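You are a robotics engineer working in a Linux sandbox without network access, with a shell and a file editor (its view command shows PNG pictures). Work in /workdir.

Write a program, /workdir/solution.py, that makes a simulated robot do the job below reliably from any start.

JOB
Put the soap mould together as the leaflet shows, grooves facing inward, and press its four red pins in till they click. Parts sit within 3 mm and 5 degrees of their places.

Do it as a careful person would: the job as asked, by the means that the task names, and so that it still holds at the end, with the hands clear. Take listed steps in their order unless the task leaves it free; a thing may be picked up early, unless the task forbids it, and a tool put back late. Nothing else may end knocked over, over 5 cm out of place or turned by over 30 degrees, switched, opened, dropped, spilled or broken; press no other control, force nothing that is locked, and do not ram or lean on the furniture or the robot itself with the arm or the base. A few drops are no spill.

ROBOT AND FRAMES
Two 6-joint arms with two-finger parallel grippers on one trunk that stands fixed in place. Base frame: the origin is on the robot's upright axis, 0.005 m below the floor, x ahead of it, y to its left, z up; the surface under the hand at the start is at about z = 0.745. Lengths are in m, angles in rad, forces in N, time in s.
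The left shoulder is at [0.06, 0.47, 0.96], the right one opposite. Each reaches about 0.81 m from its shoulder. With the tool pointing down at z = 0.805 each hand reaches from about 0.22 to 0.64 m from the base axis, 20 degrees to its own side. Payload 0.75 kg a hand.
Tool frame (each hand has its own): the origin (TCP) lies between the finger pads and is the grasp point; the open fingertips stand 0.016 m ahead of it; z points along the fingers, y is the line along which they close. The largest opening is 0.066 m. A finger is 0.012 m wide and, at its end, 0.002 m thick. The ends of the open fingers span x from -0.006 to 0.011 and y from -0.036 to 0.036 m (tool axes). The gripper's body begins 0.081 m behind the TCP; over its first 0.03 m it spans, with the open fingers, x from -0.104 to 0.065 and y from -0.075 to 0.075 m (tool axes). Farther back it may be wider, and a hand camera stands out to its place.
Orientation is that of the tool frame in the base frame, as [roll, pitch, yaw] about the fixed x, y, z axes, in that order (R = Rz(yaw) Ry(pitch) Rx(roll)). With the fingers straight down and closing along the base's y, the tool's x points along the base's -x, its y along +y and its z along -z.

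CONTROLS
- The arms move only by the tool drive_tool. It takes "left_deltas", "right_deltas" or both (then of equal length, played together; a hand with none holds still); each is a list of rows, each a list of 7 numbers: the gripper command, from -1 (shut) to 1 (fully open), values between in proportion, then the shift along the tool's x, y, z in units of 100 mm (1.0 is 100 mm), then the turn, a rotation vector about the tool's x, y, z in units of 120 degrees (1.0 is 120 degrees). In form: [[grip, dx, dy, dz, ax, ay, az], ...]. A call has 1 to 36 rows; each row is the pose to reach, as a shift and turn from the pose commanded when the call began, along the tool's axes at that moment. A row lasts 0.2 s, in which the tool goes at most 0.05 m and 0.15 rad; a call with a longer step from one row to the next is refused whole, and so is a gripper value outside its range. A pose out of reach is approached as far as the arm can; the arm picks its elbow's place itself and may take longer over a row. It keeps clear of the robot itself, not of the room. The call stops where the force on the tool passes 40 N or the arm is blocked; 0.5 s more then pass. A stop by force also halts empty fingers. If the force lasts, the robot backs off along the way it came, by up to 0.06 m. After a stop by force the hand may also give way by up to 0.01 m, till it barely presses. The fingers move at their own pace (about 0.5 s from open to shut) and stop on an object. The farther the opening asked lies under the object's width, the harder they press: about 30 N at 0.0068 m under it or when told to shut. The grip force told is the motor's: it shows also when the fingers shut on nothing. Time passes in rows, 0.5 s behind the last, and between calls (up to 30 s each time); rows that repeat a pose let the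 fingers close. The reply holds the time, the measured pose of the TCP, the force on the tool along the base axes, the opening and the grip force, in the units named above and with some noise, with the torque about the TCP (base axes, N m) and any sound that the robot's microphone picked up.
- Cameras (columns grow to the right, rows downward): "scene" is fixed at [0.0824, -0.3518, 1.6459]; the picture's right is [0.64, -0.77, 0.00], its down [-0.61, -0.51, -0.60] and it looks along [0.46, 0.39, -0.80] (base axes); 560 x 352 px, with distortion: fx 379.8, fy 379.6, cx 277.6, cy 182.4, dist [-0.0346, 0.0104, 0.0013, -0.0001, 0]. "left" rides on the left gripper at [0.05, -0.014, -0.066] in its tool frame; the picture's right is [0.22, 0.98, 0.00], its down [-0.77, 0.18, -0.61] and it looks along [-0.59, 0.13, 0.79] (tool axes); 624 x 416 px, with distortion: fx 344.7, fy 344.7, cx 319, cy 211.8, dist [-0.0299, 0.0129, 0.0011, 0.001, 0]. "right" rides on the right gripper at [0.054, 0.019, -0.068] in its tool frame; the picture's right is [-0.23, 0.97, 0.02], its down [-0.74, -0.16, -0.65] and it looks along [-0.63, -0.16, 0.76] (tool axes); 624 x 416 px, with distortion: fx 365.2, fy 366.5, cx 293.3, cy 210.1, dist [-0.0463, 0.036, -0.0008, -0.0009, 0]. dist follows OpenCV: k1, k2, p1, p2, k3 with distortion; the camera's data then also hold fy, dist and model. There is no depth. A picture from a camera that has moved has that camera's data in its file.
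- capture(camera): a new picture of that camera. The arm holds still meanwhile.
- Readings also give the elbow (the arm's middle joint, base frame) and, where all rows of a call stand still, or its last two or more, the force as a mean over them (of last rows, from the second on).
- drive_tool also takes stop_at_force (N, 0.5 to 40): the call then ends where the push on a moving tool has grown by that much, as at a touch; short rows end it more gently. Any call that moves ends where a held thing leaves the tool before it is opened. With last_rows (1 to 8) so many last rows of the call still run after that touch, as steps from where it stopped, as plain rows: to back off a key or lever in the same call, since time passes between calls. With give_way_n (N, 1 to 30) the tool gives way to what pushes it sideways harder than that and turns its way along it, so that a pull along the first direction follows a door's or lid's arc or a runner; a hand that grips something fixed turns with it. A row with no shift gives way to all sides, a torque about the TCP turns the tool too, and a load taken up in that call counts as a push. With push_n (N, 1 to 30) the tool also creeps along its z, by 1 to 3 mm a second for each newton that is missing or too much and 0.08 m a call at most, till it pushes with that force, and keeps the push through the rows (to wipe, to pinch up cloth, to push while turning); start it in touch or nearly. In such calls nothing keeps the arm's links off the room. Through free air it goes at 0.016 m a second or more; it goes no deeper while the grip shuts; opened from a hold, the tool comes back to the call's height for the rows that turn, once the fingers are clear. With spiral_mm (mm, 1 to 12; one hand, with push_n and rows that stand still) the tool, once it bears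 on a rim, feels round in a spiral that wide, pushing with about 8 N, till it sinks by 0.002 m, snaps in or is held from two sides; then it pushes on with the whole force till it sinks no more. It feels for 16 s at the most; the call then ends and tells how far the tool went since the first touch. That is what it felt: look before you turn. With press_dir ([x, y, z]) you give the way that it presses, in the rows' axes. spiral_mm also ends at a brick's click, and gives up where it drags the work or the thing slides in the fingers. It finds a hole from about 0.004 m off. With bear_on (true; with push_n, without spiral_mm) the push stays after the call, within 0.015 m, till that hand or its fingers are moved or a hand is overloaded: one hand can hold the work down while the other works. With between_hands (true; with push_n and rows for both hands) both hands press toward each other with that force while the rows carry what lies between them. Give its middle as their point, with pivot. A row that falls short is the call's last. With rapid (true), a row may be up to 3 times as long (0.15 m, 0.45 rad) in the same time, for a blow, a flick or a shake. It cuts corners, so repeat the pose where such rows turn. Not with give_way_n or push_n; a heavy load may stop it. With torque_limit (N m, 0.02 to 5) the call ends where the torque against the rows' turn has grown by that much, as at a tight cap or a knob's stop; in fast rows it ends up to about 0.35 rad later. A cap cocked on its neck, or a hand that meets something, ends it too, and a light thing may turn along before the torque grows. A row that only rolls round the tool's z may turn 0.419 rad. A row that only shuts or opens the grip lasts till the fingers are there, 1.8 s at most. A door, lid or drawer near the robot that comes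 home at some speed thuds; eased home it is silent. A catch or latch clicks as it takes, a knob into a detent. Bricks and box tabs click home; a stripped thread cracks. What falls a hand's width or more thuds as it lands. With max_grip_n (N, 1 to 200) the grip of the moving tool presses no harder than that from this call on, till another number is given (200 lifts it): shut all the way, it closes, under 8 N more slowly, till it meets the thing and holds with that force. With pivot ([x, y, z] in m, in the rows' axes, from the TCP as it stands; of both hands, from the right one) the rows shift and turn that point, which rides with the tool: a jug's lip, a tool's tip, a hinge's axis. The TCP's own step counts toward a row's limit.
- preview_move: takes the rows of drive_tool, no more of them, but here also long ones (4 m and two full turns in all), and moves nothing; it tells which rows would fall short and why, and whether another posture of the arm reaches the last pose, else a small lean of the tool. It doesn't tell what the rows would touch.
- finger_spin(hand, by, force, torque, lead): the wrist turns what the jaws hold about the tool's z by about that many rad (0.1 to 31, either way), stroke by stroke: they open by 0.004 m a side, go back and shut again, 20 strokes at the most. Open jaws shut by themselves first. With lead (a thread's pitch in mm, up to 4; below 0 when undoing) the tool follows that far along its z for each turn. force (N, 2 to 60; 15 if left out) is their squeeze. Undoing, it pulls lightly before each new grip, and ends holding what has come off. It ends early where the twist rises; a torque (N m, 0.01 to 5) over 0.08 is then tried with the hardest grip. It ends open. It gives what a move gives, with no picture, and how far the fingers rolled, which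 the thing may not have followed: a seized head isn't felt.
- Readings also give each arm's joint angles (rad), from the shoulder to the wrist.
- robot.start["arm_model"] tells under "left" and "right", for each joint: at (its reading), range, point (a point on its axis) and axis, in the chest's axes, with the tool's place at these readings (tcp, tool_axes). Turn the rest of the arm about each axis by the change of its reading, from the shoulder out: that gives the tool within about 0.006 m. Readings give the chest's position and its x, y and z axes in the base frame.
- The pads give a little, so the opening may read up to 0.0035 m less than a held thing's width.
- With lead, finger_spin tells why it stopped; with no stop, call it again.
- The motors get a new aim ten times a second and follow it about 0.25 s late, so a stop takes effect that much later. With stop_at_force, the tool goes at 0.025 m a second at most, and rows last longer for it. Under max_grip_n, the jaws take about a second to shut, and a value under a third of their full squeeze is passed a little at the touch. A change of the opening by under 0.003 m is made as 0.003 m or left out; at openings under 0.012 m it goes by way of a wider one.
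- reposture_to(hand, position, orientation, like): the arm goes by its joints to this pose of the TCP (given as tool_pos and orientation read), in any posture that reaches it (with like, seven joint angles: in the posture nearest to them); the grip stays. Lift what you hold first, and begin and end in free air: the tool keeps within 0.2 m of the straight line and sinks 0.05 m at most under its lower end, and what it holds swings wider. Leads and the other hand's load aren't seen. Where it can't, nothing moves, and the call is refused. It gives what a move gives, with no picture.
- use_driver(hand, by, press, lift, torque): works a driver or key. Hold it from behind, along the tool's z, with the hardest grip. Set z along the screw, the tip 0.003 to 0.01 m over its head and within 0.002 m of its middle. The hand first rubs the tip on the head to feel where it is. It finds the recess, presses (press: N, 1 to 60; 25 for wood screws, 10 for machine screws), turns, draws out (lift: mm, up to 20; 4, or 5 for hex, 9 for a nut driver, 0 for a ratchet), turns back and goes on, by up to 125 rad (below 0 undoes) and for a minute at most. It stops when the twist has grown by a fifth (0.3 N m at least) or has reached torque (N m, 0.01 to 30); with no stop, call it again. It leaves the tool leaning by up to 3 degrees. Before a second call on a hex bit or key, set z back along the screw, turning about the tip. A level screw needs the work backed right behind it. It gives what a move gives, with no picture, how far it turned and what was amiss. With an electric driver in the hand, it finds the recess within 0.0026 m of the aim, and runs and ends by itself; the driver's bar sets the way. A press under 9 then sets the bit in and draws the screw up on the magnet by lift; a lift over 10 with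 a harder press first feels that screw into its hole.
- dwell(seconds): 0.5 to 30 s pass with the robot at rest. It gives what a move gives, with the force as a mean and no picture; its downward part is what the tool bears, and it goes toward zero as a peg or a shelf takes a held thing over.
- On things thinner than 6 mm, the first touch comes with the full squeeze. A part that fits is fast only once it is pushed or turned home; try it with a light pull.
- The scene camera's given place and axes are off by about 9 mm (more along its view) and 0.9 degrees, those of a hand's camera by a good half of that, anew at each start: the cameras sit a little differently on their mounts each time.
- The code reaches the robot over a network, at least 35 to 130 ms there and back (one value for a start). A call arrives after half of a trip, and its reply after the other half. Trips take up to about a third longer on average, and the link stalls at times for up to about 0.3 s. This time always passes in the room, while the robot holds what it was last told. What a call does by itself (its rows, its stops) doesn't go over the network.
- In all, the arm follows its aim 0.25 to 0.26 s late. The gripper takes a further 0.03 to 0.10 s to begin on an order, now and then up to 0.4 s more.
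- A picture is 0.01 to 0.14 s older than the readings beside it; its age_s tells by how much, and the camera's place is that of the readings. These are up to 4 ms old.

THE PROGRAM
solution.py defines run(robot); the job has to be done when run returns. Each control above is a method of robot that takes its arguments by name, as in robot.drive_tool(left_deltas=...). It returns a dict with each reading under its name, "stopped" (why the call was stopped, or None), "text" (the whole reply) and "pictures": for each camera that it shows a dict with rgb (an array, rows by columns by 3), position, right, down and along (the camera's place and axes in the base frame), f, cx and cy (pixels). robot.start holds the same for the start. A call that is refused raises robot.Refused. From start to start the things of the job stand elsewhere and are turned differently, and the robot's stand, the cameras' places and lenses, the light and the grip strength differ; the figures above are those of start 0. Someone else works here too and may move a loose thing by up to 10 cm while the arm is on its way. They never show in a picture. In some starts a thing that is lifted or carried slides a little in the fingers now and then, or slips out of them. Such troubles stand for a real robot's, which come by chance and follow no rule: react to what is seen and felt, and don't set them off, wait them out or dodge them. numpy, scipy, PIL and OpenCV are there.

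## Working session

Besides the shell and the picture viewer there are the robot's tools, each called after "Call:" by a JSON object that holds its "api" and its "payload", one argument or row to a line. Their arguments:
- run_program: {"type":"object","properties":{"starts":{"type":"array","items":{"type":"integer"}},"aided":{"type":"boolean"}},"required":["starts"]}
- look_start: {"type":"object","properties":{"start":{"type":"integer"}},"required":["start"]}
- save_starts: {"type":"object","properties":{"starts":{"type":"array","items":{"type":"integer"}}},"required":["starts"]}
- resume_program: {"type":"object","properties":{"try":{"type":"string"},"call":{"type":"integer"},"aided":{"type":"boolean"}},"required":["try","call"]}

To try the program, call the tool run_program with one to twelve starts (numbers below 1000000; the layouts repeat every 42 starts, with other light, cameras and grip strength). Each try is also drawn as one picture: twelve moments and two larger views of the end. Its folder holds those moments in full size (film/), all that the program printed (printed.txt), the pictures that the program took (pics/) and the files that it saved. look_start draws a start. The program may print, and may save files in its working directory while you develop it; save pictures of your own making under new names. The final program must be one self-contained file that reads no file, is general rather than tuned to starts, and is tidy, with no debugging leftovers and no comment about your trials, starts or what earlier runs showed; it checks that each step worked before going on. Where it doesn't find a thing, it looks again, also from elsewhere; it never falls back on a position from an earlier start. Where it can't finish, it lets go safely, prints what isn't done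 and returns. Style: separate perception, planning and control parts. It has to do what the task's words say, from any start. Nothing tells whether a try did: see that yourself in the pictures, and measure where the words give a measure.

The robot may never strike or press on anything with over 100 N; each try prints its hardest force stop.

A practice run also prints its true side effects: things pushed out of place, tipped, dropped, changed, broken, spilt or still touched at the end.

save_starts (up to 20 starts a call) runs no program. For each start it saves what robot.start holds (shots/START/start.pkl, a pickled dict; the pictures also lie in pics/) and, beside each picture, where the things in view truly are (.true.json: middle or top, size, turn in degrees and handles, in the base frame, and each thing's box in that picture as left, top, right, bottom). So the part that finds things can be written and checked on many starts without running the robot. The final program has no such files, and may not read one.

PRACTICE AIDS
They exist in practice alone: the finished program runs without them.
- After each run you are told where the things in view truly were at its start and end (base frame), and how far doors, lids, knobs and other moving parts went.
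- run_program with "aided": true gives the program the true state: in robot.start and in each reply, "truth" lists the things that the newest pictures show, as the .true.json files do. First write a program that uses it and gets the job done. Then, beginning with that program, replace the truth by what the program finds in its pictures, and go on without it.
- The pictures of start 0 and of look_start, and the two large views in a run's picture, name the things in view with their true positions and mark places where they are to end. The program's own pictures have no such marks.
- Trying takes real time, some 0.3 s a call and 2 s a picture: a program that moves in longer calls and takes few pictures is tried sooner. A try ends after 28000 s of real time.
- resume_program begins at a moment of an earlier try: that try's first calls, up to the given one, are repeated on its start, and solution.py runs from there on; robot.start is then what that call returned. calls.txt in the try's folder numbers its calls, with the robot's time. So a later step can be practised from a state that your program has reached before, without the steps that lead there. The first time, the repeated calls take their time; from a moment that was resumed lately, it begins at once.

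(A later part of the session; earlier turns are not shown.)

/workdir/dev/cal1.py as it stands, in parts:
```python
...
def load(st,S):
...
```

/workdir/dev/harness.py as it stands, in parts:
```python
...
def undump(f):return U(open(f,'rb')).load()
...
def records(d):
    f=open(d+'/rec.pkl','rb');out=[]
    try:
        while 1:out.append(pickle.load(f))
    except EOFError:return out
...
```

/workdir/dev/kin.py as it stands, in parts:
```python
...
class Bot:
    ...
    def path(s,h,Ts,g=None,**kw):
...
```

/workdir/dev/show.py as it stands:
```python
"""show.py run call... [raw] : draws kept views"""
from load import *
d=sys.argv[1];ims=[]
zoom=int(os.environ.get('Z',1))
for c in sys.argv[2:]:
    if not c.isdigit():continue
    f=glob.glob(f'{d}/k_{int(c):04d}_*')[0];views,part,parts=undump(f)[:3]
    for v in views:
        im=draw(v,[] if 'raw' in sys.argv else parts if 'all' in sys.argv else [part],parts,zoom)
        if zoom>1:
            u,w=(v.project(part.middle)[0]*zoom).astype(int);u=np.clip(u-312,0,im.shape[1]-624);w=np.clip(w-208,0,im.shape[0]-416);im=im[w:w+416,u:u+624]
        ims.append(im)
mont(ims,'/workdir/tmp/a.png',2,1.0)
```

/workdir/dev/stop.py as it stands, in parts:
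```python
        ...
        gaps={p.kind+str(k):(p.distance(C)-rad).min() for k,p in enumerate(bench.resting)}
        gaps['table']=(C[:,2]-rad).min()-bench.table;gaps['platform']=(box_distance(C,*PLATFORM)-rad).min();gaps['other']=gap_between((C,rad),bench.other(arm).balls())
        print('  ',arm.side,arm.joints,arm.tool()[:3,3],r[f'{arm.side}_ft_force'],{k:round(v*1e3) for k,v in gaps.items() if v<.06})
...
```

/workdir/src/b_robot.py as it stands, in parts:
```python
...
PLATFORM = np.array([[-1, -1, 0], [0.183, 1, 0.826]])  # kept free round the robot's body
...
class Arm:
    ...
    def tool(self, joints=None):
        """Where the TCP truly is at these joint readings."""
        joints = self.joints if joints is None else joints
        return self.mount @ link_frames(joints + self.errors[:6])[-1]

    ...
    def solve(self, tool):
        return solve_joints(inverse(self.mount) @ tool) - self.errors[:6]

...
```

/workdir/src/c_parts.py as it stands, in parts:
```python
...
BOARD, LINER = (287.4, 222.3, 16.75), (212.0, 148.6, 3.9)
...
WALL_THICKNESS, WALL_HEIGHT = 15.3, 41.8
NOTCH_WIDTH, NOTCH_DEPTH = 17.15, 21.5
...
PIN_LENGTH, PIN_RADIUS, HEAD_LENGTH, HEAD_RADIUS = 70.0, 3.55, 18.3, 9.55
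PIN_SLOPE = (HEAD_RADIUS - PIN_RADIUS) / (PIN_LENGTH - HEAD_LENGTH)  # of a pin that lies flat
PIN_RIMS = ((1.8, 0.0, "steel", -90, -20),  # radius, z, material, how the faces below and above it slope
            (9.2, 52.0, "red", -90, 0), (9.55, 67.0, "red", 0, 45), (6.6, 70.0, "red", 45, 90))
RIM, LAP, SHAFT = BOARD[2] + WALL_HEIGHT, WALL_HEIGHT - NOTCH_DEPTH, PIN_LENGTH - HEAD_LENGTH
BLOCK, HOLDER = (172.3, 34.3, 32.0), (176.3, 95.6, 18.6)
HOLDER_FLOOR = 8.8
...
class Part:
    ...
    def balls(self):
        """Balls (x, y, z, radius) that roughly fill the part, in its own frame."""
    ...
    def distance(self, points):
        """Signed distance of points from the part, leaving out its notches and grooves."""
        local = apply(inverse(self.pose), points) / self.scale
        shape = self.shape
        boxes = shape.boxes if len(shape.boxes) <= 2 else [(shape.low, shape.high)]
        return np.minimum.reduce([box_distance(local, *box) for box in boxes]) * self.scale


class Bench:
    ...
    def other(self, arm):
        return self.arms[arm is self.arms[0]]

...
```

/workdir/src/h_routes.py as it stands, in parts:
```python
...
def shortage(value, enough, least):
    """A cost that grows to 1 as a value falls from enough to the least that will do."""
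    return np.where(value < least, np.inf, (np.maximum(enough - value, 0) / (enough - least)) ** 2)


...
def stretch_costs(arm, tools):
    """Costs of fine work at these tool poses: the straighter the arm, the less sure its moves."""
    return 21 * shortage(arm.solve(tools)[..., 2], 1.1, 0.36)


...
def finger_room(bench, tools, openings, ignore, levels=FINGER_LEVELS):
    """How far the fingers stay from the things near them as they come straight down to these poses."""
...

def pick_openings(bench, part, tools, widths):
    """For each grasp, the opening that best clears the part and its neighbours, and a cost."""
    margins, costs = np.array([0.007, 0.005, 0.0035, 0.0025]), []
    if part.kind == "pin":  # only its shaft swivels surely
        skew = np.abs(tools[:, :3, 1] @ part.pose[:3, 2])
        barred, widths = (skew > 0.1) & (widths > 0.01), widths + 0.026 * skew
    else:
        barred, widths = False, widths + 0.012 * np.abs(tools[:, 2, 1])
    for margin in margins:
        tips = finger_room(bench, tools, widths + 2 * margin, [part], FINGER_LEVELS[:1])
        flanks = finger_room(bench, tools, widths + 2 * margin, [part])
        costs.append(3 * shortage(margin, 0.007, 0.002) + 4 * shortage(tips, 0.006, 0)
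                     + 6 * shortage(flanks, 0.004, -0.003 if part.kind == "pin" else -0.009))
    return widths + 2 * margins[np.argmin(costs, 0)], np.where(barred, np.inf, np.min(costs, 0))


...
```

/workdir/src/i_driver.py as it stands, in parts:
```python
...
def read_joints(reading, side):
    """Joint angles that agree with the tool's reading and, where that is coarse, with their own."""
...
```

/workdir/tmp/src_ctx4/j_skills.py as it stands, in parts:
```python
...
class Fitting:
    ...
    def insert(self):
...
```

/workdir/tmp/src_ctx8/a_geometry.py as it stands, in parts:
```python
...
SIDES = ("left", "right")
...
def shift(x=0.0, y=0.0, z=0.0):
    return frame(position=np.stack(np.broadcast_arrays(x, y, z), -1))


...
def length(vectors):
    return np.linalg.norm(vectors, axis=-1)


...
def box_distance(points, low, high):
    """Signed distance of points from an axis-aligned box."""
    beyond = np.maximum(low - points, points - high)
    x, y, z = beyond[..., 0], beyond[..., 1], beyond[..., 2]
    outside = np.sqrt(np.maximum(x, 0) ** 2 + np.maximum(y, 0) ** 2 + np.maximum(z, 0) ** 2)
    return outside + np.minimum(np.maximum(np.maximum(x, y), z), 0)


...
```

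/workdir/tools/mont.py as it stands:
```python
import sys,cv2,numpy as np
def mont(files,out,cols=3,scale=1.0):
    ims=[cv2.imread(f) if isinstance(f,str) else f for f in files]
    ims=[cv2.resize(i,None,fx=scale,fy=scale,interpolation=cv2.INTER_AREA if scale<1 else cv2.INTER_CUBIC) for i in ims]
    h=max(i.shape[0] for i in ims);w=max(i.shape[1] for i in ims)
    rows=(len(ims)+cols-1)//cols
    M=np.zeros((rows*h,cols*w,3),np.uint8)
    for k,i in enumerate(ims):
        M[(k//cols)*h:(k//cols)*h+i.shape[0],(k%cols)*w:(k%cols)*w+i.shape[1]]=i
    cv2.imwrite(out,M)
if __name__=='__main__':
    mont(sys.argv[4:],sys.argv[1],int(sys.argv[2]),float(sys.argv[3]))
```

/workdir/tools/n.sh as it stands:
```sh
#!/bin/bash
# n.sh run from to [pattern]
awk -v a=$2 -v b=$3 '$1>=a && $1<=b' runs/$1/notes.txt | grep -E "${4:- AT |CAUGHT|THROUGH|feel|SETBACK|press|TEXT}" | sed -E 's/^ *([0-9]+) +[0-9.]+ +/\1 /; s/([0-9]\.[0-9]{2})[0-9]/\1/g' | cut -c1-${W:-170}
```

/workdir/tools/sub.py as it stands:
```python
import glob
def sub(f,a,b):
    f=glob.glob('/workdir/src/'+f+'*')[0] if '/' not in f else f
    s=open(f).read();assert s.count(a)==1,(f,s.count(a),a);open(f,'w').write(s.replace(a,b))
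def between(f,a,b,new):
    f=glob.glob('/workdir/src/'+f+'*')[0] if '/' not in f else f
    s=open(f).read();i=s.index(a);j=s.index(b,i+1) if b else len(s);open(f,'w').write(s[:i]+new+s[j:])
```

```bash
cd /workdir && W=150 tools/n.sh 028_start13 1138 1225 " AT |guide|settle|shift|load|CAUGHT" | awk '{printf "%s\n",$0}' | cut -c1-110
```

```text
1138 load 0.54 0.54 [-0.1 -0.2 0.8 -8.4 -10.8 -6.2] 1.90
1138 AT 39.25 [0.8 1.3 29.1 0.4 0.6 22.9] push 0.33 
1138 settle [0.5 0.9 -3.7 -3.2 7.2 3.9] 0.33
1138 shift [1.0 -1.4 -3.9] [0.2 0.4 0.1 -0.2 0.9 0.3]
1139 settle [0.3 0.8 1.0 -5.0 7.0 0.3] 0.50
1139 shift [-1.0 0.3 -5.0] [0.2 -0.0 -0.0 0.0 0.0 0.2]
1140 guide 5.00 [0.4 0.4 19.7 0.0 -0.1 13.6] 0.31
1140 shift [0.2 -0.1 -5.0] [-0.1 -0.1 0.0 -0.0 -0.0 -0.0]
1141 guide 5.00 [0.0 -0.7 14.2 -0.3 -0.9 8.1] -0.06
1141 shift [1.7 -0.8 -3.1] [0.5 -0.1 0.1 -0.0 -0.0 -0.3]
1142 guide 5.00 [-0.3 -0.4 10.7 -0.6 -0.2 4.5] -0.17
1144 load 0.42 0.42 [0.3 0.0 -1.1 -3.3 -6.3 0.7] 1.90
1144 AT 39.25 [-0.1 -0.3 12.2 -0.6 -0.7 5.3] push -0.17 
1144 shift [0.7 -0.1 -3.3] [1.1 -0.0 0.1 0.0 0.0 -0.2]
1145 guide 2.20 [-0.2 -0.9 7.4 -0.7 -1.1 0.3] -1.01
1145 shift [2.8 1.9 5.3] [-1.3 0.8 0.1 0.2 0.0 0.1]
1146 guide 2.20 [1.2 1.8 11.2 0.8 0.6 4.2] -0.02
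1146 shift [-3.3 2.5 -2.8] [-0.9 -0.0 0.3 0.0 -0.1 0.3]
1147 guide 2.20 [1.6 2.0 9.0 1.1 0.7 1.9] -0.71
1147 shift [-1.2 0.6 4.7] [-0.1 -0.3 -0.4 0.1 -0.0 0.1]
1148 guide 2.20 [0.6 1.5 10.0 0.1 -0.0 2.7] -0.96
1148 shift [-0.9 -1.3 -6.4] [0.9 -0.5 -0.1 -0.1 -0.0 0.0]
1149 guide -2.80 [0.6 2.6 6.7 0.2 1.5 0.1] -1.58
1149 shift [-0.5 -0.6 -0.3] [1.3 -0.5 0.3 0.1 -0.1 0.0]
1150 guide -2.80 [-0.3 1.5 2.8 -0.7 1.3 -3.5] -1.62
1152 load 0.39 0.39 [-1.6 0.1 1.1 -0.7 33.3 -4.4] 1.90
1152 AT 39.25 [0.6 1.3 0.1 0.4 1.5 0.4] push -1.62 
1152 CAUGHT short divider 2 37.90 [0.0 1.0] [1.0 1.0]
1152 shift [0.6 1.4 10.7] [0.2 -0.1 0.3 0.2 -0.1 0.3]
1153 guide 5.00 [-1.8 -1.8 2.3 -2.0 -3.0 0.5] -5.11
1157 load 0.53 0.53 [-0.8 0.1 -0.1 4.8 -4.6 2.3] 1.90
1157 AT 39.25 [-0.4 0.4 26.9 -0.7 0.9 21.9] push -0.24 
1157 settle [-0.6 0.6 -3.0 11.9 -0.1 -2.5] -0.24
1157 shift [1.2 1.5 0.9] [-0.2 0.1 -0.0 0.4 0.3 0.0]
1158 settle [-1.0 -0.8 0.8 2.0 4.0 2.0] 0.38
1158 shift [1.5 1.2 -4.8] [1.5 -0.6 -0.0 0.0 -0.0 -0.0]
1159 guide 5.00 [-0.1 0.9 19.4 -0.4 0.6 13.7] 0.14
1159 shift [-0.1 0.8 -3.8] [1.6 -1.7 -0.9 0.1 -0.1 -0.1]
1160 guide 5.00 [-0.3 0.6 15.1 -0.6 0.4 9.1] -0.16
1160 shift [0.3 0.3 -2.9] [1.4 -2.9 -1.2 0.0 -0.0 -0.2]
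1161 guide 5.00 [0.2 1.4 11.9 -0.1 1.6 5.8] 0.72
1163 load 0.43 0.43 [-0.2 -0.0 -1.0 -2.3 -1.2 -1.4] 1.90
1163 AT 39.25 [0.3 1.8 13.0 -0.0 1.8 6.7] push 0.72 
1163 shift [2.3 -5.0 4.7] [1.4 -1.0 -0.3 0.1 -0.1 -0.2]
1164 guide 2.20 [-0.4 0.9 9.3 -0.7 1.4 2.7] -5.06
1164 shift [1.2 -0.1 3.1] [0.2 -0.1 -0.4 0.2 -0.1 -0.2]
1165 guide 2.20 [-0.5 -0.2 9.0 -0.9 0.3 2.3] -4.41
1165 shift [0.8 -0.2 -1.3] [0.1 0.1 -0.5 -0.0 0.0 0.1]
1166 guide 2.20 [0.1 -0.7 9.3 -0.3 -0.4 2.6] -5.17
1166 shift [-0.4 -1.9 -5.6] [-0.2 -0.2 -0.2 -0.1 -0.0 -0.4]
1167 guide -2.80 [0.3 -1.9 2.8 -0.1 -0.5 -4.2] -5.31
1169 load 0.43 0.43 [-1.0 0.1 0.4 -7.0 5.4 -3.1] 1.90
1169 AT 39.25 [0.5 -2.3 2.0 0.2 -1.1 -3.9] push -5.31 
1169 shift [-4.0 4.9 -7.8] [-0.3 0.2 0.1 -0.2 0.2 0.8]
1170 guide 2.20 [1.0 -0.9 2.0 0.7 -1.1 -3.2] -2.13
1170 shift [-1.0 0.9 -1.0] [0.1 -0.0 0.2 -0.0 0.0 0.0]
1171 guide 2.20 [0.2 -0.4 2.3 -0.1 -0.6 -2.9] -2.07
1171 shift [2.3 -0.5 -5.0] [-0.9 0.0 -0.3 0.0 -0.0 -0.3]
1172 guide -2.80 [0.8 0.9 1.4 0.6 0.7 -3.2] -0.14
1172 shift [-0.4 -2.7 0.2] [-0.9 0.4 0.1 0.0 -0.0 -0.2]
1173 guide -2.80 [1.1 1.0 -0.3 0.8 1.0 -4.7] -0.46
1173 shift [-0.1 -1.0 -0.9] [-1.3 0.6 0.0 0.1 -0.1 -0.1]
1174 guide -2.80 [1.2 1.1 -0.4 1.0 1.3 -4.6] 1.22
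1174 shift [-0.0 -0.8 -2.2] [-1.6 0.9 0.2 0.1 -0.1 -0.1]
1175 guide -2.80 [1.4 1.1 -0.6 1.1 1.5 -4.2] 1.98
1175 shift [-0.4 -0.8 -3.6] [-1.5 0.6 -0.0 0.1 -0.1 0.0]
1176 guide -2.80 [2.0 1.1 -1.4 1.8 1.9 -4.1] 2.55
1176 shift [-4.2 2.1 -5.6] [-1.2 0.3 0.6 0.0 -0.2 0.9]
1177 guide -2.80 [2.8 1.5 -2.6 2.6 1.3 -4.4] 4.53
1179 load 0.41 0.41 [0.6 0.2 -1.3 2.4 -61.8 6.6] 1.90
1179 AT 39.25 [1.0 1.6 1.6 0.1 0.6 -11.1] push 4.53 
1179 CAUGHT short divider 2 37.90 [1.0 0.0] [1.0 0.0]
1179 shift [2.1 3.0 17.6] [1.6 -1.0 -0.0 0.3 -0.4 0.7]
1180 guide 5.00 [-2.9 -0.2 7.8 -4.0 -2.4 -7.5] -1.08
1180 shift [7.0 -3.6 12.0] [-0.2 0.1 0.1 0.0 -0.0 -0.8]
1181 guide 5.00 [0.0 1.1 19.9 -1.1 0.0 4.5] -1.09
1181 shift [0.6 -0.4 0.9] [-0.3 -0.4 0.1 0.0 -0.0 -0.0]
1182 guide 5.00 [1.6 0.5 19.9 0.4 -0.4 4.5] -1.24
1182 shift [-3.6 2.9 -0.7] [-1.7 0.2 0.3 0.0 -0.0 0.2]
1183 guide 5.00 [1.6 0.2 19.8 0.5 -0.8 4.4] -1.21
1187 load 0.53 0.53 [-1.2 0.1 0.3 11.7 0.3 -1.8] 1.90
1187 AT 39.25 [0.4 0.1 28.8 0.3 2.2 24.0] push -0.15 
1187 settle [0.3 1.1 -3.0 5.8 -1.4 -12.7] -0.15
1188 settle [0.8 -0.7 -0.2 3.1 -0.5 4.0] -0.14
1188 shift [-0.2 2.0 -5.0] [-0.1 0.0 0.2 0.1 -0.0 0.1]
1189 guide 5.00 [-0.2 1.1 20.2 -0.3 0.4 15.3] 0.30
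1189 shift [-1.4 -1.9 -3.8] [1.2 -0.6 -0.1 -0.1 0.1 0.0]
1190 guide 5.00 [-0.8 0.8 15.6 -0.9 0.1 10.9] -2.54
1190 shift [1.2 1.5 -6.2] [2.4 -0.7 0.0 0.1 -0.0 -0.0]
1191 guide 5.00 [-0.6 1.2 11.7 -0.7 0.7 7.1] -0.43
1191 shift [0.6 -1.1 4.7] [2.5 -0.5 -2.1 0.1 -0.0 0.0]
1192 guide 5.00 [-0.7 0.9 11.7 -0.8 0.4 7.0] -2.79
1194 load 0.44 0.44 [-0.3 0.2 -0.3 -2.3 -5.5 -0.1] 1.90
1194 AT 39.25 [-0.5 1.1 12.3 -0.6 0.4 7.0] push -2.79 
1194 shift [-1.9 -1.1 -7.2] [2.2 -1.1 -0.2 -0.1 0.0 -0.1]
1195 guide 2.20 [-1.1 -0.2 5.7 -1.3 -1.0 0.3] -2.56
1195 shift [1.5 2.4 -0.5] [0.6 -0.8 -0.1 -0.1 0.1 0.3]
1196 guide 2.20 [-0.9 -0.3 6.6 -1.0 -1.5 1.4] -0.26
1196 shift [1.1 1.3 0.4] [-0.0 -0.0 0.1 0.0 0.1 -0.1]
1197 guide 2.20 [0.5 1.9 7.1 0.3 0.0 2.2] -0.00
1197 shift [0.1 1.1 -4.4] [-0.0 -0.2 -0.1 0.1 -0.1 -0.1]
1198 guide -2.80 [1.2 3.6 4.3 1.0 1.6 -0.5] 1.31
1198 shift [-1.1 -1.3 3.7] [-0.4 0.0 0.4 0.2 -0.1 -0.0]
1199 guide -2.80 [1.3 3.7 4.3 1.1 1.7 -0.5] -3.21
1199 shift [0.8 -0.7 -0.1] [-0.7 0.1 0.3 0.2 -0.1 -0.1]
1200 guide -2.80 [1.3 3.7 4.3 1.1 1.8 -0.5] -1.50
1200 shift [0.7 -0.7 -0.7] [-0.4 -0.0 0.2 0.2 -0.1 -0.1]
1201 guide -2.80 [1.4 3.3 2.2 1.2 2.0 -2.3] -2.50
1203 load 0.41 0.41 [-1.3 0.2 0.4 -2.4 21.4 1.7] 1.90
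1203 AT 39.25 [1.9 3.4 0.5 1.9 1.3 0.5] push -2.50 
1203 CAUGHT short divider 2 37.90 [0.0 1.0] [1.0 1.0]
1203 shift [-1.3 3.7 10.9] [0.3 -0.3 0.1 0.3 -0.2 0.3]
1204 guide 5.00 [-1.2 2.2 7.0 -1.3 -0.6 5.6] -3.83
1208 load 0.54 0.54 [-0.6 0.1 -0.2 4.4 -6.9 -2.0] 1.90
1208 AT 39.25 [-0.2 0.7 32.0 -0.3 2.1 27.9] push -6.07 
1208 settle [-0.3 1.4 -2.6 7.5 -5.2 -8.3] -6.07
1208 shift [-3.6 2.2 -2.6] [-0.3 0.1 -0.0 0.5 -0.7 -0.4]
1209 settle [-0.4 0.2 -0.9 6.7 -6.0 -2.4] -6.73
1209 shift [-0.5 -0.3 -7.2] [1.1 -0.7 -0.1 -0.1 0.1 0.0]
1210 guide 5.00 [-0.5 -0.2 24.1 -0.5 0.2 20.3] -5.68
1210 shift [-0.5 -0.3 -8.4] [1.3 -0.9 -0.3 -0.1 0.1 0.0]
1211 guide 5.00 [-0.6 -0.6 18.2 -0.6 -0.3 14.7] -4.42
1211 shift [-0.3 -0.4 -10.0] [1.1 -0.8 -0.3 -0.2 0.1 -0.0]
1212 guide 5.00 [0.2 1.0 14.8 0.2 1.2 12.1] -3.04
1212 shift [-0.6 -0.9 -4.8] [0.9 -0.5 -0.0 0.0 -0.0 -0.0]
1213 guide 5.00 [-0.8 -1.1 7.5 -0.8 -0.8 4.5] -4.55
1213 shift [0.8 1.0 -4.7] [1.2 -0.5 0.1 -0.1 0.1 -0.0]
1214 guide 5.00 [-0.2 0.5 7.8 -0.2 0.6 5.5] -1.28
1216 load 0.40 0.40 [-0.2 0.2 -0.1 -4.3 -2.6 0.7] 1.90
1216 AT 39.25 [0.2 0.5 8.2 0.2 -0.1 5.7] push -1.28 
1216 shift [0.3 0.9 -3.5] [0.1 0.2 -0.0 0.0 -0.0 0.0]
1217 guide 2.20 [0.2 0.2 5.0 0.1 -0.4 2.3] 0.47
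1217 shift [0.2 0.6 -4.8] [-0.3 -0.4 -0.1 0.0 -0.0 -0.0]
1218 guide -2.80 [1.0 1.0 1.7 0.9 0.5 -0.5] 0.99
1218 shift [-1.0 0.1 5.3] [0.3 0.0 -2.2 0.1 -0.0 0.0]
1219 guide -2.80 [0.5 -0.3 1.7 0.5 -0.9 -0.3] -0.31
1219 shift [1.1 -3.4 -4.3] [-0.6 0.2 0.4 -0.0 0.0 -0.6]
1220 guide -2.80 [0.7 1.1 1.3 0.6 1.0 -0.8] -0.54
1220 shift [0.2 -0.9 -2.0] [-0.1 -0.1 0.1 0.1 -0.0 -0.1]
1221 guide -2.80 [1.6 1.4 0.5 1.6 1.9 -0.8] -0.85
1221 shift [0.5 -0.8 -0.4] [-1.4 0.3 0.1 0.2 -0.1 -0.1]
1222 guide -2.80 [2.2 1.6 0.3 2.1 2.4 -0.8] 1.15
1222 shift [0.1 -0.3 -0.6] [-2.3 1.0 0.2 0.2 -0.2 -0.1]
1223 guide -2.80 [2.2 1.6 0.2 2.1 2.3 -0.8] 0.49
1225 load 0.42 0.42 [-0.8 0.1 -0.2 2.4 2.1 -1.3] 1.90
1225 AT 39.25 [1.9 1.3 -0.0 2.0 2.4 -0.1] push 0.49 
1225 CAUGHT short divider 2 37.90 [0.0 1.0] [1.0 1.0]
1225 shift [-4.2 6.7 12.7] [0.0 -0.1 0.3 0.4 -0.2 1.0]
```

```bash
cd /workdir && export OPENBLAS_NUM_THREADS=1 && cat dev/jm.py | head -30; cat dev/moves.py; python dev/jm.py runs/028_start13 right 1139 1172 | grep -v "joints allow" | cut -c1-200 | head -70
```

```text
# jm.py RUN side from to : joint moves
exec(open('/workdir/dev/load.py').read())
d,side,a,b=sys.argv[1:5];prev=None
for c,n,kw,r in records('runs/'+d):
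    if n!='drive_tool' or side+'_deltas' not in kw:continue
    q=read_joints(r,side)
    if int(a)<=c<=int(b):
        row=np.array(kw[side+'_deltas'][-1][1:])*([.1]*3+[ROW_TURN]*3)
        P=link_frames(prev)[-1];dq=solve_joints(P@nudge(np.eye(4),row))-prev
        if c==int(a) or first:print('q',q,joint_margin(q).round(2));first=0
        f=lambda v:' '.join(f'{x:4.0f}' for x in v)
        print(c,'T' if row[3:].any() else ' ',f(dq*1e3),'|',f((q-prev)*1e3),'|',f((P[:3,:3]@row[:3])*1e4),'|',f((link_frames(q)[-1]-P)[:3,3]*1e4),[l[:90] for l in r['text'].split('\n') if 'joints allow' in l or 'so far' in l] or '')
    else:first=1
    prev=q
# collects all drive calls into tmp/moves.pkl
exec(open('/workdir/dev/load.py').read())
out=[]
for d in sorted(glob.glob('runs/02[4-9]_*')+glob.glob('runs/0[3-9]?_*')):
    R=records(d);tags={}
    for l in open(d+'/notes.txt'):
        w=l.split()
        if w and w[0].isdigit():tags.setdefault(int(w[0]),[]).append(w[2])
    for side in SIDES:
        prev=None;seq=[]
        for c,n,kw,r in R:
            if n!='drive_tool':continue
            if side+'_deltas' not in kw:continue
            q=read_joints(r,side)
            if prev is not None:
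                rows=np.array(kw[side+'_deltas'])[:,1:]*([.1]*3+[ROW_TURN]*3)
                P=link_frames(prev)[-1];dq=solve_joints(P@nudge(np.eye(4),rows[-1]))-prev
                seq.append(dict(c=c,rows=rows,q0=prev,q=q,dq=dq,turn=rows[:,3:].any(),tags=tags.get(c,[]),F=np.r_[r[side+'_ft_force'],r[side+'_wrist_torque']],t=r['time'],stopped=r['stopped']))
            prev=q
        out.append((d,side,seq))
pickle.dump(out,open('tmp/moves.pkl','wb'))Traceback (most recent call last):
  File "/workdir/dev/jm.py", line 4, in <module>
    for c,n,kw,r in records('runs/'+d):
                    ~~~~~~~^^^^^^^^^^^
  File "/workdir/dev/harness.py", line 62, in records
    f=open(d+'/rec.pkl','rb');out=[]
FileNotFoundError: [Errno 2] No such file or directory: 'runs/runs/028_start13/rec.pkl'
```

```bash
cd /workdir && export OPENBLAS_NUM_THREADS=1 && sed -i "s/,\[l\[:90\] for l in r\['text'\].*/,f(np.array(r[side+'_ft_force'])))/" dev/jm.py && python dev/jm.py 028_start13 right 1139 1172 | cut -c1-150
```

```text
q [ 0.95  0.95  0.77 -0.43  1.24 -1.88] 0.25
1139     -3    0   13   -1  -13    3 |    0    1   13   -2  -13    3 |   11  -14  -39 |   -4   -2  -47   -0   -1    3
1140      2    3   11   -2  -12    8 |   -0    1   14   -2  -14    9 |  -10    3  -50 |   -2   -5  -47    2    2    3
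1141     -0    5    7   -2  -11    5 |   -0    2   15   -3  -14    5 |    2   -1  -50 |   -5   -8  -55    3    3    3
1142     -3    5   -0   -0   -6   -1 |    1    6    1   -1   -5    1 |   17   -7  -30 |   -2    5  -35   -3   -2    2
1145     -1    6    0   -1   -6    2 |    0    8    0   -1   -3    1 |    7   -0  -33 |   -1   -3  -48   -4   -5    1
1146     -2   13  -43    5   27  -16 |   -0   15  -42    3   26   -6 |   28   19   53 |   19   21   38  -10  -13    0
1147      7    4    2   -2   -2    9 |   -0    8   -8   -0    2   -0 |  -33   25  -28 |    4    2  -22   -5   -7    1
1148      2   -6   -4    1   10   -2 |    2   -0   -3   -1    8   -1 |  -12    6   47 |  -10   -2    9   -5   -9    0
1149     -0   -3   28   -4  -22   11 |    1    0   11   -4  -17    7 |   -9  -14  -64 |    0   10  -31    5    7    2
1150      0   -4    9   -1   -5    2 |    2   -0   14   -5  -10    2 |   -5   -6   -3 |  -11   -5  -39    9   11    2
1153      1   -2  -32    5   31  -15 |   -0   -0   -9    9   27   -5 |    6   15  107 |  -24  -24   17   -3   -5   -4
1154 T  -23  -75  -18   43   35  -45 |  -18  -63  -27   42   41  -44 |   71  -26  479 |   50  -10  430    4    6   -3
1155 T   11   39   54   -6  -49   28 |    4    8   45   -4  -50   17 |  -86   -4 -400 |  -26   14 -184   -1   -3    2
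1158     -0   10  -23    2   12   -6 |    0   11  -10   -0   11    0 |   12   15   10 |   -4   -8  -37   -9  -14    0
1159     -1   15  -13   -0   -2   -0 |    0   14  -13   -0   -0    0 |   15   12  -48 |   10   14  -40   -7   -9    1
1160      1    7   -0   -1   -5    4 |   -0    7    0   -0   -3    0 |   -1    8  -38 |   -1   -1  -44   -9  -13    0
1161     -0    5   -0   -1   -5    2 |   -0    8   -4    1   -4   -1 |    3    3  -29 |    6    8  -32   -9  -13    1
1164     -8  -21   24    1   -7   -6 |    0    1   10   -0   -9    1 |   23  -50   47 |   -7   -5  -38    8   11   -1
1165     -2    1  -12    2   10   -6 |   -0   -0    1   -1    4   -1 |   12   -1   31 |   -3   -9   -3    1    2   -2
1166     -1    3   -2    0   -2   -1 |   -1   -1    0   -0    1   -1 |    8   -3  -13 |    5   -6    3    3    5   -2
1167     -1   -5   29   -3  -22    9 |   -2    1   20   -0  -22   -0 |   -5  -20  -56 |    1  -10  -66   10   13   -1
1170     11   18   -8   -3   -5   14 |    0   -0    1   -2   -5   12 |  -41   48  -78 |    5    7    2   -2   -3   -0
1171      2    2   -0   -1   -1    3 |    2   -0    0   -0    1    2 |  -10    9  -10 |   -7    6    3   -5   -8   -1
1172     -4   11   -4   -0   -8   -1 |    0    2    0   -2   -7    4 |   23   -6  -50 |    7   10   -8   -4   -6    2
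```

```bash
cd /workdir && export OPENBLAS_NUM_THREADS=1 && sed -i "s#glob.glob('runs/02\[4-9\]_\*')#glob.glob('runs/02[89]_*')#" dev/moves.py && python dev/moves.py && python dev/fits.py 028; W=150 tools/n.sh 028_start13 1100 1600 "ROUTE|SETBACK|costs"; W=150 tools/n.sh 028_start11 840 900 "ROUTE| AT |SETBACK|CAUGHT|THROUGH"; W=150 tools/n.sh 028_start15 610 680 "ROUTE|settle|SETBACK|TEXT|grip"
```

```text
long wall      0.55 0.7 n= 1 trims  11 lat 0.64 caught 0
long wall      0.7 0.9 n=10 trims  16 lat 0.86 caught 1 0 0 0 0 0 1 0 0 0
long wall      0.9 1.2 n= 3 trims  15 lat 1.16 caught 0 1 0
long wall      1.2 3 n= 2 trims  16 lat 1.01 caught 0 0
short wall     0.3 0.55 n= 1 trims  57 lat 1.17 caught 2
short wall     0.7 0.9 n= 5 trims  50 lat 0.96 caught 0 1 5 1 2
short wall     0.9 1.2 n= 8 trims  60 lat 1.08 caught 4 5 0 2 4 1 5 1
short wall     1.2 3 n= 2 trims  58 lat 1.75 caught 1 2
pin            0.7 0.9 n= 9 trims  19 lat 1.03 caught 0 0 0 0 0 0 0 0 5
pin            0.9 1.2 n=13 trims  19 lat 0.89 caught 0 1 0 0 1 0 0 0 0 0 1 0 2
pin            1.2 3 n=10 trims  14 lat 0.66 caught 0 0 0 0 0 0 0 0 0 0
long divider   0.3 0.55 n= 1 trims  30 lat 1.31 caught 0
long divider   0.55 0.7 n= 4 trims  29 lat 0.89 caught 0 1 0 0
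long divider   0.7 0.9 n=10 trims  24 lat 0.95 caught 0 0 0 1 0 0 3 0 1 0
long divider   1.2 3 n= 1 trims  31 lat 0.98 caught 0
short divider  0.3 0.55 n= 4 trims  27 lat 0.90 caught 0 2 4 0
short divider  0.55 0.7 n= 5 trims  63 lat 0.99 caught 3 0 7 2 2
short divider  0.7 0.9 n=12 trims  29 lat 0.78 caught 3 0 0 0 0 1 0 0 0 0 0 1
short divider  0.9 1.2 n= 8 trims  36 lat 0.87 caught 0 1 2 0 1 0 1 3
short divider  1.2 3 n= 1 trims  27 lat 0.61 caught 0
1122 costs [6.4 6.7 5.1 6.3 6.6 5.0 6.4 6.7 5.3]
1122 ROUTE 5.0 short divider pick R x42 z24 t27u at [481.8 -381.4]
1130 costs [5.7 6.1 2.6 6.4 6.7 5.1 6.4 6.7 5.3]
1130 ROUTE 2.6 short divider fit R 2
1293 SETBACK the short divider does not go in
1298 costs [8.0 7.7 4.5 8.3 7.6 6.2 8.4 7.7 6.3]
1298 ROUTE 4.5 short divider fit R 2
1428 costs [6.3 6.7 6.3 6.7]
1428 ROUTE 6.3 short divider pick R x28 z17 t15u at [487.6 -410.4]
1436 costs [5.9 6.2 6.4 6.7]
1436 ROUTE 5.9 short divider hand over R x-42 z24 t-27d
1448 costs [0.1 0.4 6.4 6.7]
1448 ROUTE 0.4 short divider fit L 1
1500 costs [6.4]
1500 ROUTE 6.4 short divider pick R x28 z17 t15u at [470.1 -322.2]
1508 costs [6.0]
1508 ROUTE 6.0 short divider hand over R x-42 z24 t-27d
1519 costs [0.1]
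1519 ROUTE 0.1 short divider fit L 0
840 ROUTE 1.4 short divider pick R x-42 z16 t-15d at [520.6 -257.9]
848 ROUTE 4.5 short divider fit R 2
853 AT 37.66 [0.5 -1.6 38.0 0.2 1.1 38.8] push -0.56 
857 AT 37.66 [0.0 -0.6 23.2 -0.3 -0.6 17.5] push -2.19 
863 AT 37.66 [-0.1 -0.3 13.0 -0.4 0.1 7.9] push -2.89 
871 AT 37.66 [1.7 -0.3 0.2 1.4 0.9 0.4] push -3.32 
871 CAUGHT short divider 2 37.90 [0.0 1.0] [1.0 1.0]
876 AT 37.66 [0.3 1.0 30.5 -0.0 -0.3 26.2] push -4.83 
883 AT 37.66 [1.0 -0.7 10.3 0.6 1.2 6.4] push -5.54 
892 AT 37.66 [1.4 -2.1 0.4 1.0 0.5 -0.7] push -2.75 
892 CAUGHT short divider 2 37.90 [0.0 1.0] [1.0 1.0]
894 SETBACK the right arm cannot reach that far
899 ROUTE 2.8 short divider fit R 3
614 TEXT None ['heard: snap']
617 ROUTE 9.5 pin pick L h33 a115d at [256.6 68.4]
622 settle [-1.2 1.6 0.1 -1.9 1.8 3.7] 0.63
623 settle [-0.9 -1.2 0.2 0.3 -1.6 12.1] 0.22
624 TEXT stopped in row 4 (left hand): the force on the tool changed by as much as was asked; the commanded pose now lies on the row's line, as far al
624 SETBACK the left hand met something
655 ROUTE 6.5 pin pick L h22 a100d at [256.5 69.0]
660 settle [-0.1 -1.3 0.3 1.4 -3.7 0.6] -0.19
661 settle [1.9 -0.2 -0.3 1.2 -3.2 -4.4] -0.27
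662 settle [1.2 0.2 1.1 -5.6 -0.4 -9.5] 3.02
663 grip 6.20 6.95 28.80
664 ROUTE 4.5 pin hand over L h55 a0d
673 settle [1.3 -1.7 1.0 2.2 1.8 1.2] 0.01
674 settle [1.2 -0.0 -1.0 1.1 3.9 9.7] 0.15
675 grip 17.30 18.71 28.90
677 ROUTE 0.0 pin fit R 3
```

```bash
cd /workdir && export OPENBLAS_NUM_THREADS=1 && python dev/jm.py 028_start15 left 620 626; W=300 tools/n.sh 028_start15 617 624 "follow|TEXT"; ls runs/028_start15 | grep -E "k_06(1|2|5)"; python dev/show.py runs/028_start15 621 659 all
```

```text
q [-0.87  0.43  1.94 -0.91  0.69  1.78] 0.41
620 T  156  -25  249 -723 -265 3007 |  144  -49  246 -718 -258 3001 |   13  -23 -148 |  -16  -76  -34    1   -1    3
622 T    8   92    4  -80  -45  112 |   11   91   11  -89  -45  121 |   15   39 -374 |    7   56 -382   -0    0    3
623    -10    2  -21   18    5  -33 |    0    3  -11   12    1  -21 |    1  -65   32 |   23  -14    3   -4    6    2
624 T   -3   79   -4  -95  -46  122 |   -2   33  -23  -65  -18   80 |    1   -8 -299 |   52 -101  -59    2   -2   -2
625 T   -1 -169   -9  164   90 -206 |    0 -157    0  175   90 -219 |    8  -17  698 |  -16   36  606   -0    2   -6
626 T -270  229 -877 1244  489  425 | -266  211 -881 1243  499  423 |  934 -904 1110 |  948 -884 1228   -5   13   -2
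619 follow block 1 0.57 [-0.5 -0.3 0.2 0.2 -0.3 0.8]
619 follow pin 1 0.55 [0.3 0.7 -0.1 0.5 -0.2 -2.4]
621 follow block 1 0.72 [0.0 0.3 0.3 0.2 -0.3 -2.1]
621 follow pin 1 0.62 [0.1 -1.0 -0.0 -0.3 0.2 -7.0]
624 TEXT stopped in row 4 (left hand): the force on the tool changed by as much as was asked; the commanded pose now lies on the row's line, as far along as the tool got ["stopped in row 4 (left hand): the force on the tool changed by as much as was asked; the commanded pose now lies on the row's li
ck_0617_step7.pkl
ck_0624_setback.pkl
ck_0655_step7.pkl
k_0619_part.pkl
k_0621_part.pkl
k_0655_stock.pkl
k_0657_part.pkl
k_0659_part.pkl
```

View /workdir/tmp/a.png

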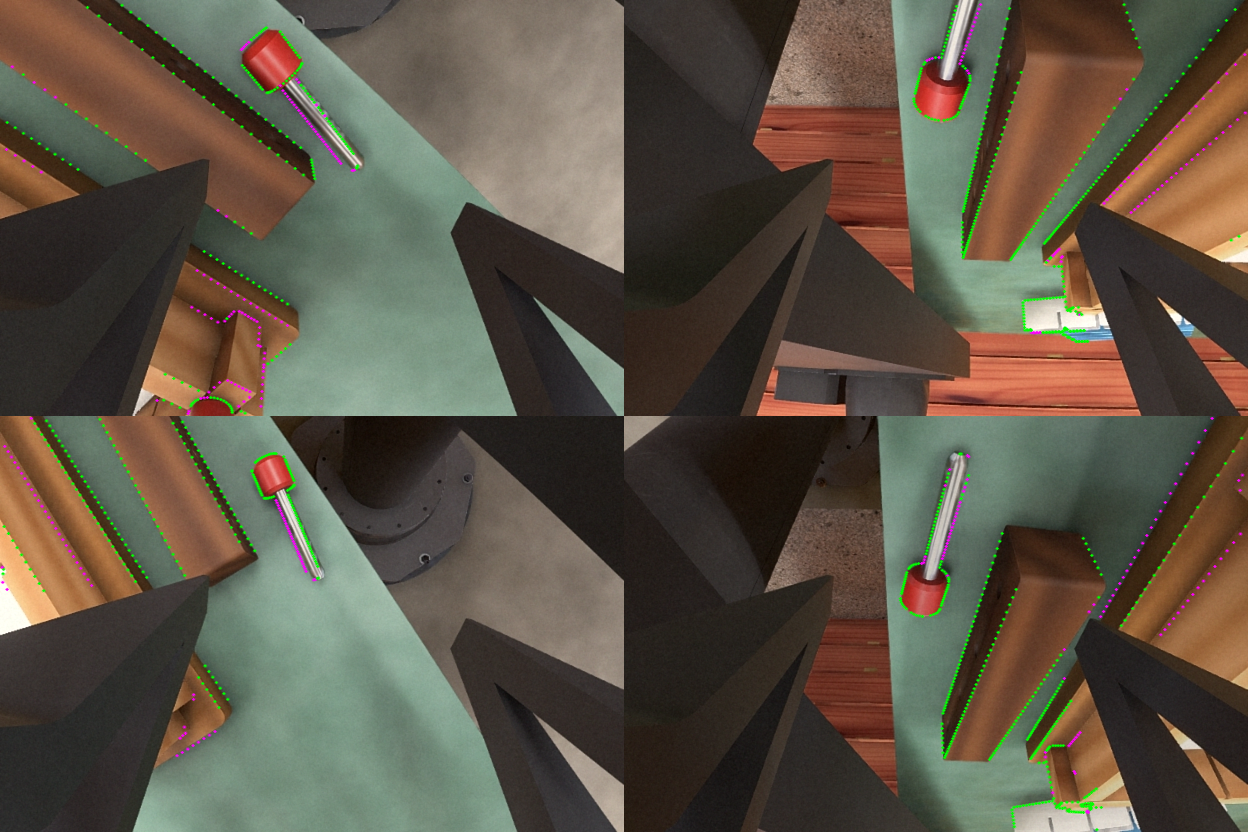

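```bash
cd /workdir && export OPENBLAS_NUM_THREADS=1 && cat > dev/near.py <<'EOF'
# near.py CK side from to : nearest things per call
exec(open('/workdir/dev/load.py').read())
ck,side,a,b=sys.argv[1:5]
j=undump(ck);B=j.bench;arm=B.arms[SIDES.index(side)]
for c,n,kw,r in records(os.path.dirname(ck)):
    if int(a)<=c<=int(b) and n!='capture':
        for x in B.arms:x.joints=read_joints(r,x.side);x.opening=r[x.side+'_opening']
        C,R=arm.balls();out=[('platform',box_distance(C,*PLATFORM)-R),('table',C[:,2]-B.table-R)]+[(p.kind,p.distance(C)-R) for p in B.resting]
        oc,orr=B.other(arm).balls();out.append(('arm',(length(C[:,None]-oc)-orr).min(1)-R))
        print(c,(arm.tool()[:3,3]*1e3).round(),round(arm.opening*1e3),[(k,int(g.argmin()),round(float(g.min())*1e3)) for k,g in sorted(out,key=lambda o:o[1].min())[:4]],'fingers',(finger_room(B,arm.tool()[None],np.array([arm.opening]),[])*1e3).round(1))
EOF
python dev/near.py runs/028_start15/ck_0624_setback.pkl left 620 625;python dev/near.py runs/028_start15/ck_0655_step7.pkl left 658 664; grep "^ 624" runs/028_start15/notes.txt | cut -c180-900
```

```text
620 [260.  73. 820.] 66 [('platform', 8, 27), ('block', 0, 34), ('pin', 4, 49), ('short wall', 4, 51)] fingers [33.8]
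622 [260.  79. 783.] 14 [('block', 0, 0), ('pin', 0, 20), ('table', 0, 29), ('platform', 19, 31)] fingers [3.1]
623 [262.  77. 783.] 14 [('block', 0, -2), ('pin', 6, 21), ('table', 0, 30), ('pin', 24, 30)] fingers [1.]
624 [267.  67. 777.] 14 [('block', 0, -10), ('pin', 6, 12), ('pin', 24, 22), ('table', 6, 23)] fingers [-4.9]
625 [267.  70. 837.] 14 [('block', 0, 51), ('platform', 8, 61), ('pin', 6, 69), ('pin', 4, 73)] fingers [50.2]
658 [265.  88. 818.] 66 [('platform', 8, 31), ('block', 0, 32), ('pin', 4, 48), ('short wall', 2, 49)] fingers [33.5]
660 [264.  82. 784.] 21 [('block', 0, 5), ('pin', 6, 22), ('table', 6, 29), ('platform', 13, 33)] fingers [11.6]
661 [263.  81. 784.] 21 [('block', 0, 6), ('pin', 6, 22), ('table', 6, 29), ('platform', 13, 32)] fingers [12.9]
662 [263.  82. 755.] 21 [('block', 2, -5), ('table', 0, 0), ('pin', 0, 1), ('platform', 13, 13)] fingers [5.3]
663 [263.  82. 755.] 6 [('pin', 6, -7), ('table', 0, 0), ('block', 2, 0), ('platform', 13, 13)] fingers [-0.8]
664 [263.  85. 823.] 6 [('block', 0, 41), ('platform', 8, 57), ('pin', 0, 58), ('table', 0, 68)] fingers [42.8]
"stopped in row 4 (left hand): the force on the tool changed by as much as was asked; the commanded pose now lies on the row's line, as far along as the tool got"]
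```

```bash
cd /workdir && export OPENBLAS_NUM_THREADS=1 && cat > tmp/e.py <<'EOF'
exec(open('tools/sub.py').read())
sub('h_', "return 21 * shortage(arm.solve(tools)[..., 2], 1.1, 0.36)", "return 28 * shortage(arm.solve(shift(z=0.03) @ tools)[..., 2], 1.1, 0.33)")
sub('c_', "(PIN_LENGTH - HEAD_LENGTH)  # of a pin", "SHAFT  # of a pin")
sub('c_', "RIM, LAP, SHAFT = BOARD[2] + WALL_HEIGHT, WALL_HEIGHT - NOTCH_DEPTH, PIN_LENGTH - HEAD_LENGTH\n", "")
sub('c_', "PIN_SLOPE = ", "RIM, LAP, SHAFT = BOARD[2] + WALL_HEIGHT, WALL_HEIGHT - NOTCH_DEPTH, PIN_LENGTH - HEAD_LENGTH\nPIN_SLOPE = ")
EOF
python tmp/e.py; cat dev/why.py; cat tmp/p.py; ls runs | grep -E "start(12|6|5|18|19)$"; ls shots | tr '\n' ' '
```

```text
from load import *
job=undump(sys.argv[1]);bench=job.bench;bench.setbacks=0
print('base',bench.base.pose[:3,3],yaw_of(bench.base.pose)/DEG)
seats=job.bench.open_seats;kind=sys.argv[2] if len(sys.argv)>2 else seats[0][0]
parts=[p for p in bench.parts if p.kind==kind and p.seat is None]
for arm in bench.arms:
    for p in parts:
        g=grasps_of(p);g=g[arm.clears(p,g.poses)]
        c=pick_costs(bench,arm,p,g).min(0)+g.costs;k=c.argmin()
        print(arm.side,'pick',p.middle.round(3),round(yaw_of(p.pose)/DEG),p.pose[2,2].round(2),'held' if arm.load is p else '',np.isfinite(c).sum(),c[k].round(1),harness.gdesc(p,g[k]))
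    for kk,i in seats:
        if kk==kind:
            c=place_costs(bench,arm,p,i,g).min(0)+g.costs;k=c.argmin();print(arm.side,'place',i,np.isfinite(c).sum(),c[k].round(1),harness.gdesc(p,g[k]))
import sys;sys.path.insert(0,'dev')
from load import *
job=undump('runs/024_start6/ck_0668_setback.pkl');bench=job.bench;bench.setbacks=0
part=[p for p in bench.loose if p.kind=='pin'][0]
for arm in bench.arms:
    grasps=grasps_of(part);grasps=grasps[arm.clears(part,grasps.poses)];t=time.time()
    T=pick_costs(bench,arm,part,grasps);print(time.time()-t,T.min(1).round(1),[harness.gdesc(part,grasps[k]) for k in T.argmin(1)[np.isfinite(T.min(1))]])
print(harness.rdesc(job.router.next_step([0])))
011_start18
011_start5
011_start6
012_start12
014_start12
020_start12
020_start5
024_start5
024_start6
026_start5
027_start5
0 1 10 11 12 13 14 15 16 17 18 19 2 3 4 48 5 54 6 7 8 9 90 96 
```

```bash
cd /workdir && export OPENBLAS_NUM_THREADS=1 && ls runs/020_start12 runs/014_start12 | tr '\n' ' '; python dev/why.py runs/026_start5/ck_0790_step7.pkl pin; python dev/why.py runs/024_start6/ck_0668_setback.pkl pin;  python - <<'EOF'
import sys;sys.path.insert(0,'dev')
from load import *
ims=[]
for s in (5,6,12):
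    for c in ('left','right'):
        f=glob.glob(f'shots/{s}/pics/*{c}.png')[0];ims.append(cv2.imread(f))
mont(ims,'tmp/a.png',2,1.0)
EOF
```

```text
runs/014_start12: calls.txt ck_0079_survey.pkl ck_0088_step0.pkl ck_0099_step0.pkl ck_0106_over.pkl ck_0120_step1.pkl ck_0129_step1.pkl ck_0136_over.pkl ck_0151_step2.pkl ck_0162_step2.pkl ck_0169_over.pkl ck_0198_step3.pkl ck_0207_step3.pkl ck_0223_step3.pkl ck_0230_over.pkl ck_0242_caught.pkl ck_0265_caught.pkl ck_0293_caught.pkl ck_0306_caught.pkl ck_0319_caught.pkl ck_0330_caught.pkl ck_0341_caught.pkl ck_0351_caught.pkl ck_0361_caught.pkl ck_0398_caught.pkl ck_0401_setback.pkl ck_0418_step3.pkl ck_0429_step3.pkl ck_0436_over.pkl ck_0456_caught.pkl ck_0474_caught.pkl ck_0486_caught.pkl ck_0497_caught.pkl ck_0511_caught.pkl ck_0529_caught.pkl ck_0546_caught.pkl ck_0561_caught.pkl ck_0572_caught.pkl ck_0587_caught.pkl ck_0590_setback.pkl film film.png found.pkl notes.txt pics printed.txt rec.pkl solution.py  runs/020_start12: calls.txt ck_0079_survey.pkl ck_0088_step0.pkl ck_0099_step0.pkl ck_0106_over.pkl ck_0138_step1.pkl ck_0146_step1.pkl ck_0153_over.pkl ck_0180_step2.pkl ck_0188_step2.pkl ck_0195_over.pkl ck_0208_caught.pkl ck_0221_caught.pkl ck_0253_step3.pkl ck_0261_step3.pkl ck_0276_step3.pkl ck_0283_over.pkl ck_0378_step4.pkl ck_0386_step4.pkl ck_0400_step4.pkl ck_0408_over.pkl ck_0457_caught.pkl film film.png notes.txt pics printed.txt rec.pkl solution.py base [ 0.5  -0.02  0.74] -103.72813471812773
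left pick [ 0.3  -0.06  0.75] -116 0.11  4 9.8 h62 a85u
left place 1 0 inf h57 a0d
right pick [ 0.3  -0.06  0.75] -116 0.11  3 9.3 h62 a85u
right place 1 32 0.1 h58 a25d
base [ 0.41 -0.06  0.73] -100.77696647748003
left pick [ 0.21 -0.01  0.74] 69 0.12  0 inf h55 a0d
left place 0 40 0.1 h55 a25d
right pick [ 0.21 -0.01  0.74] 69 0.12  0 inf h55 a0d
right place 0 24 0.7 h56 a40u
```

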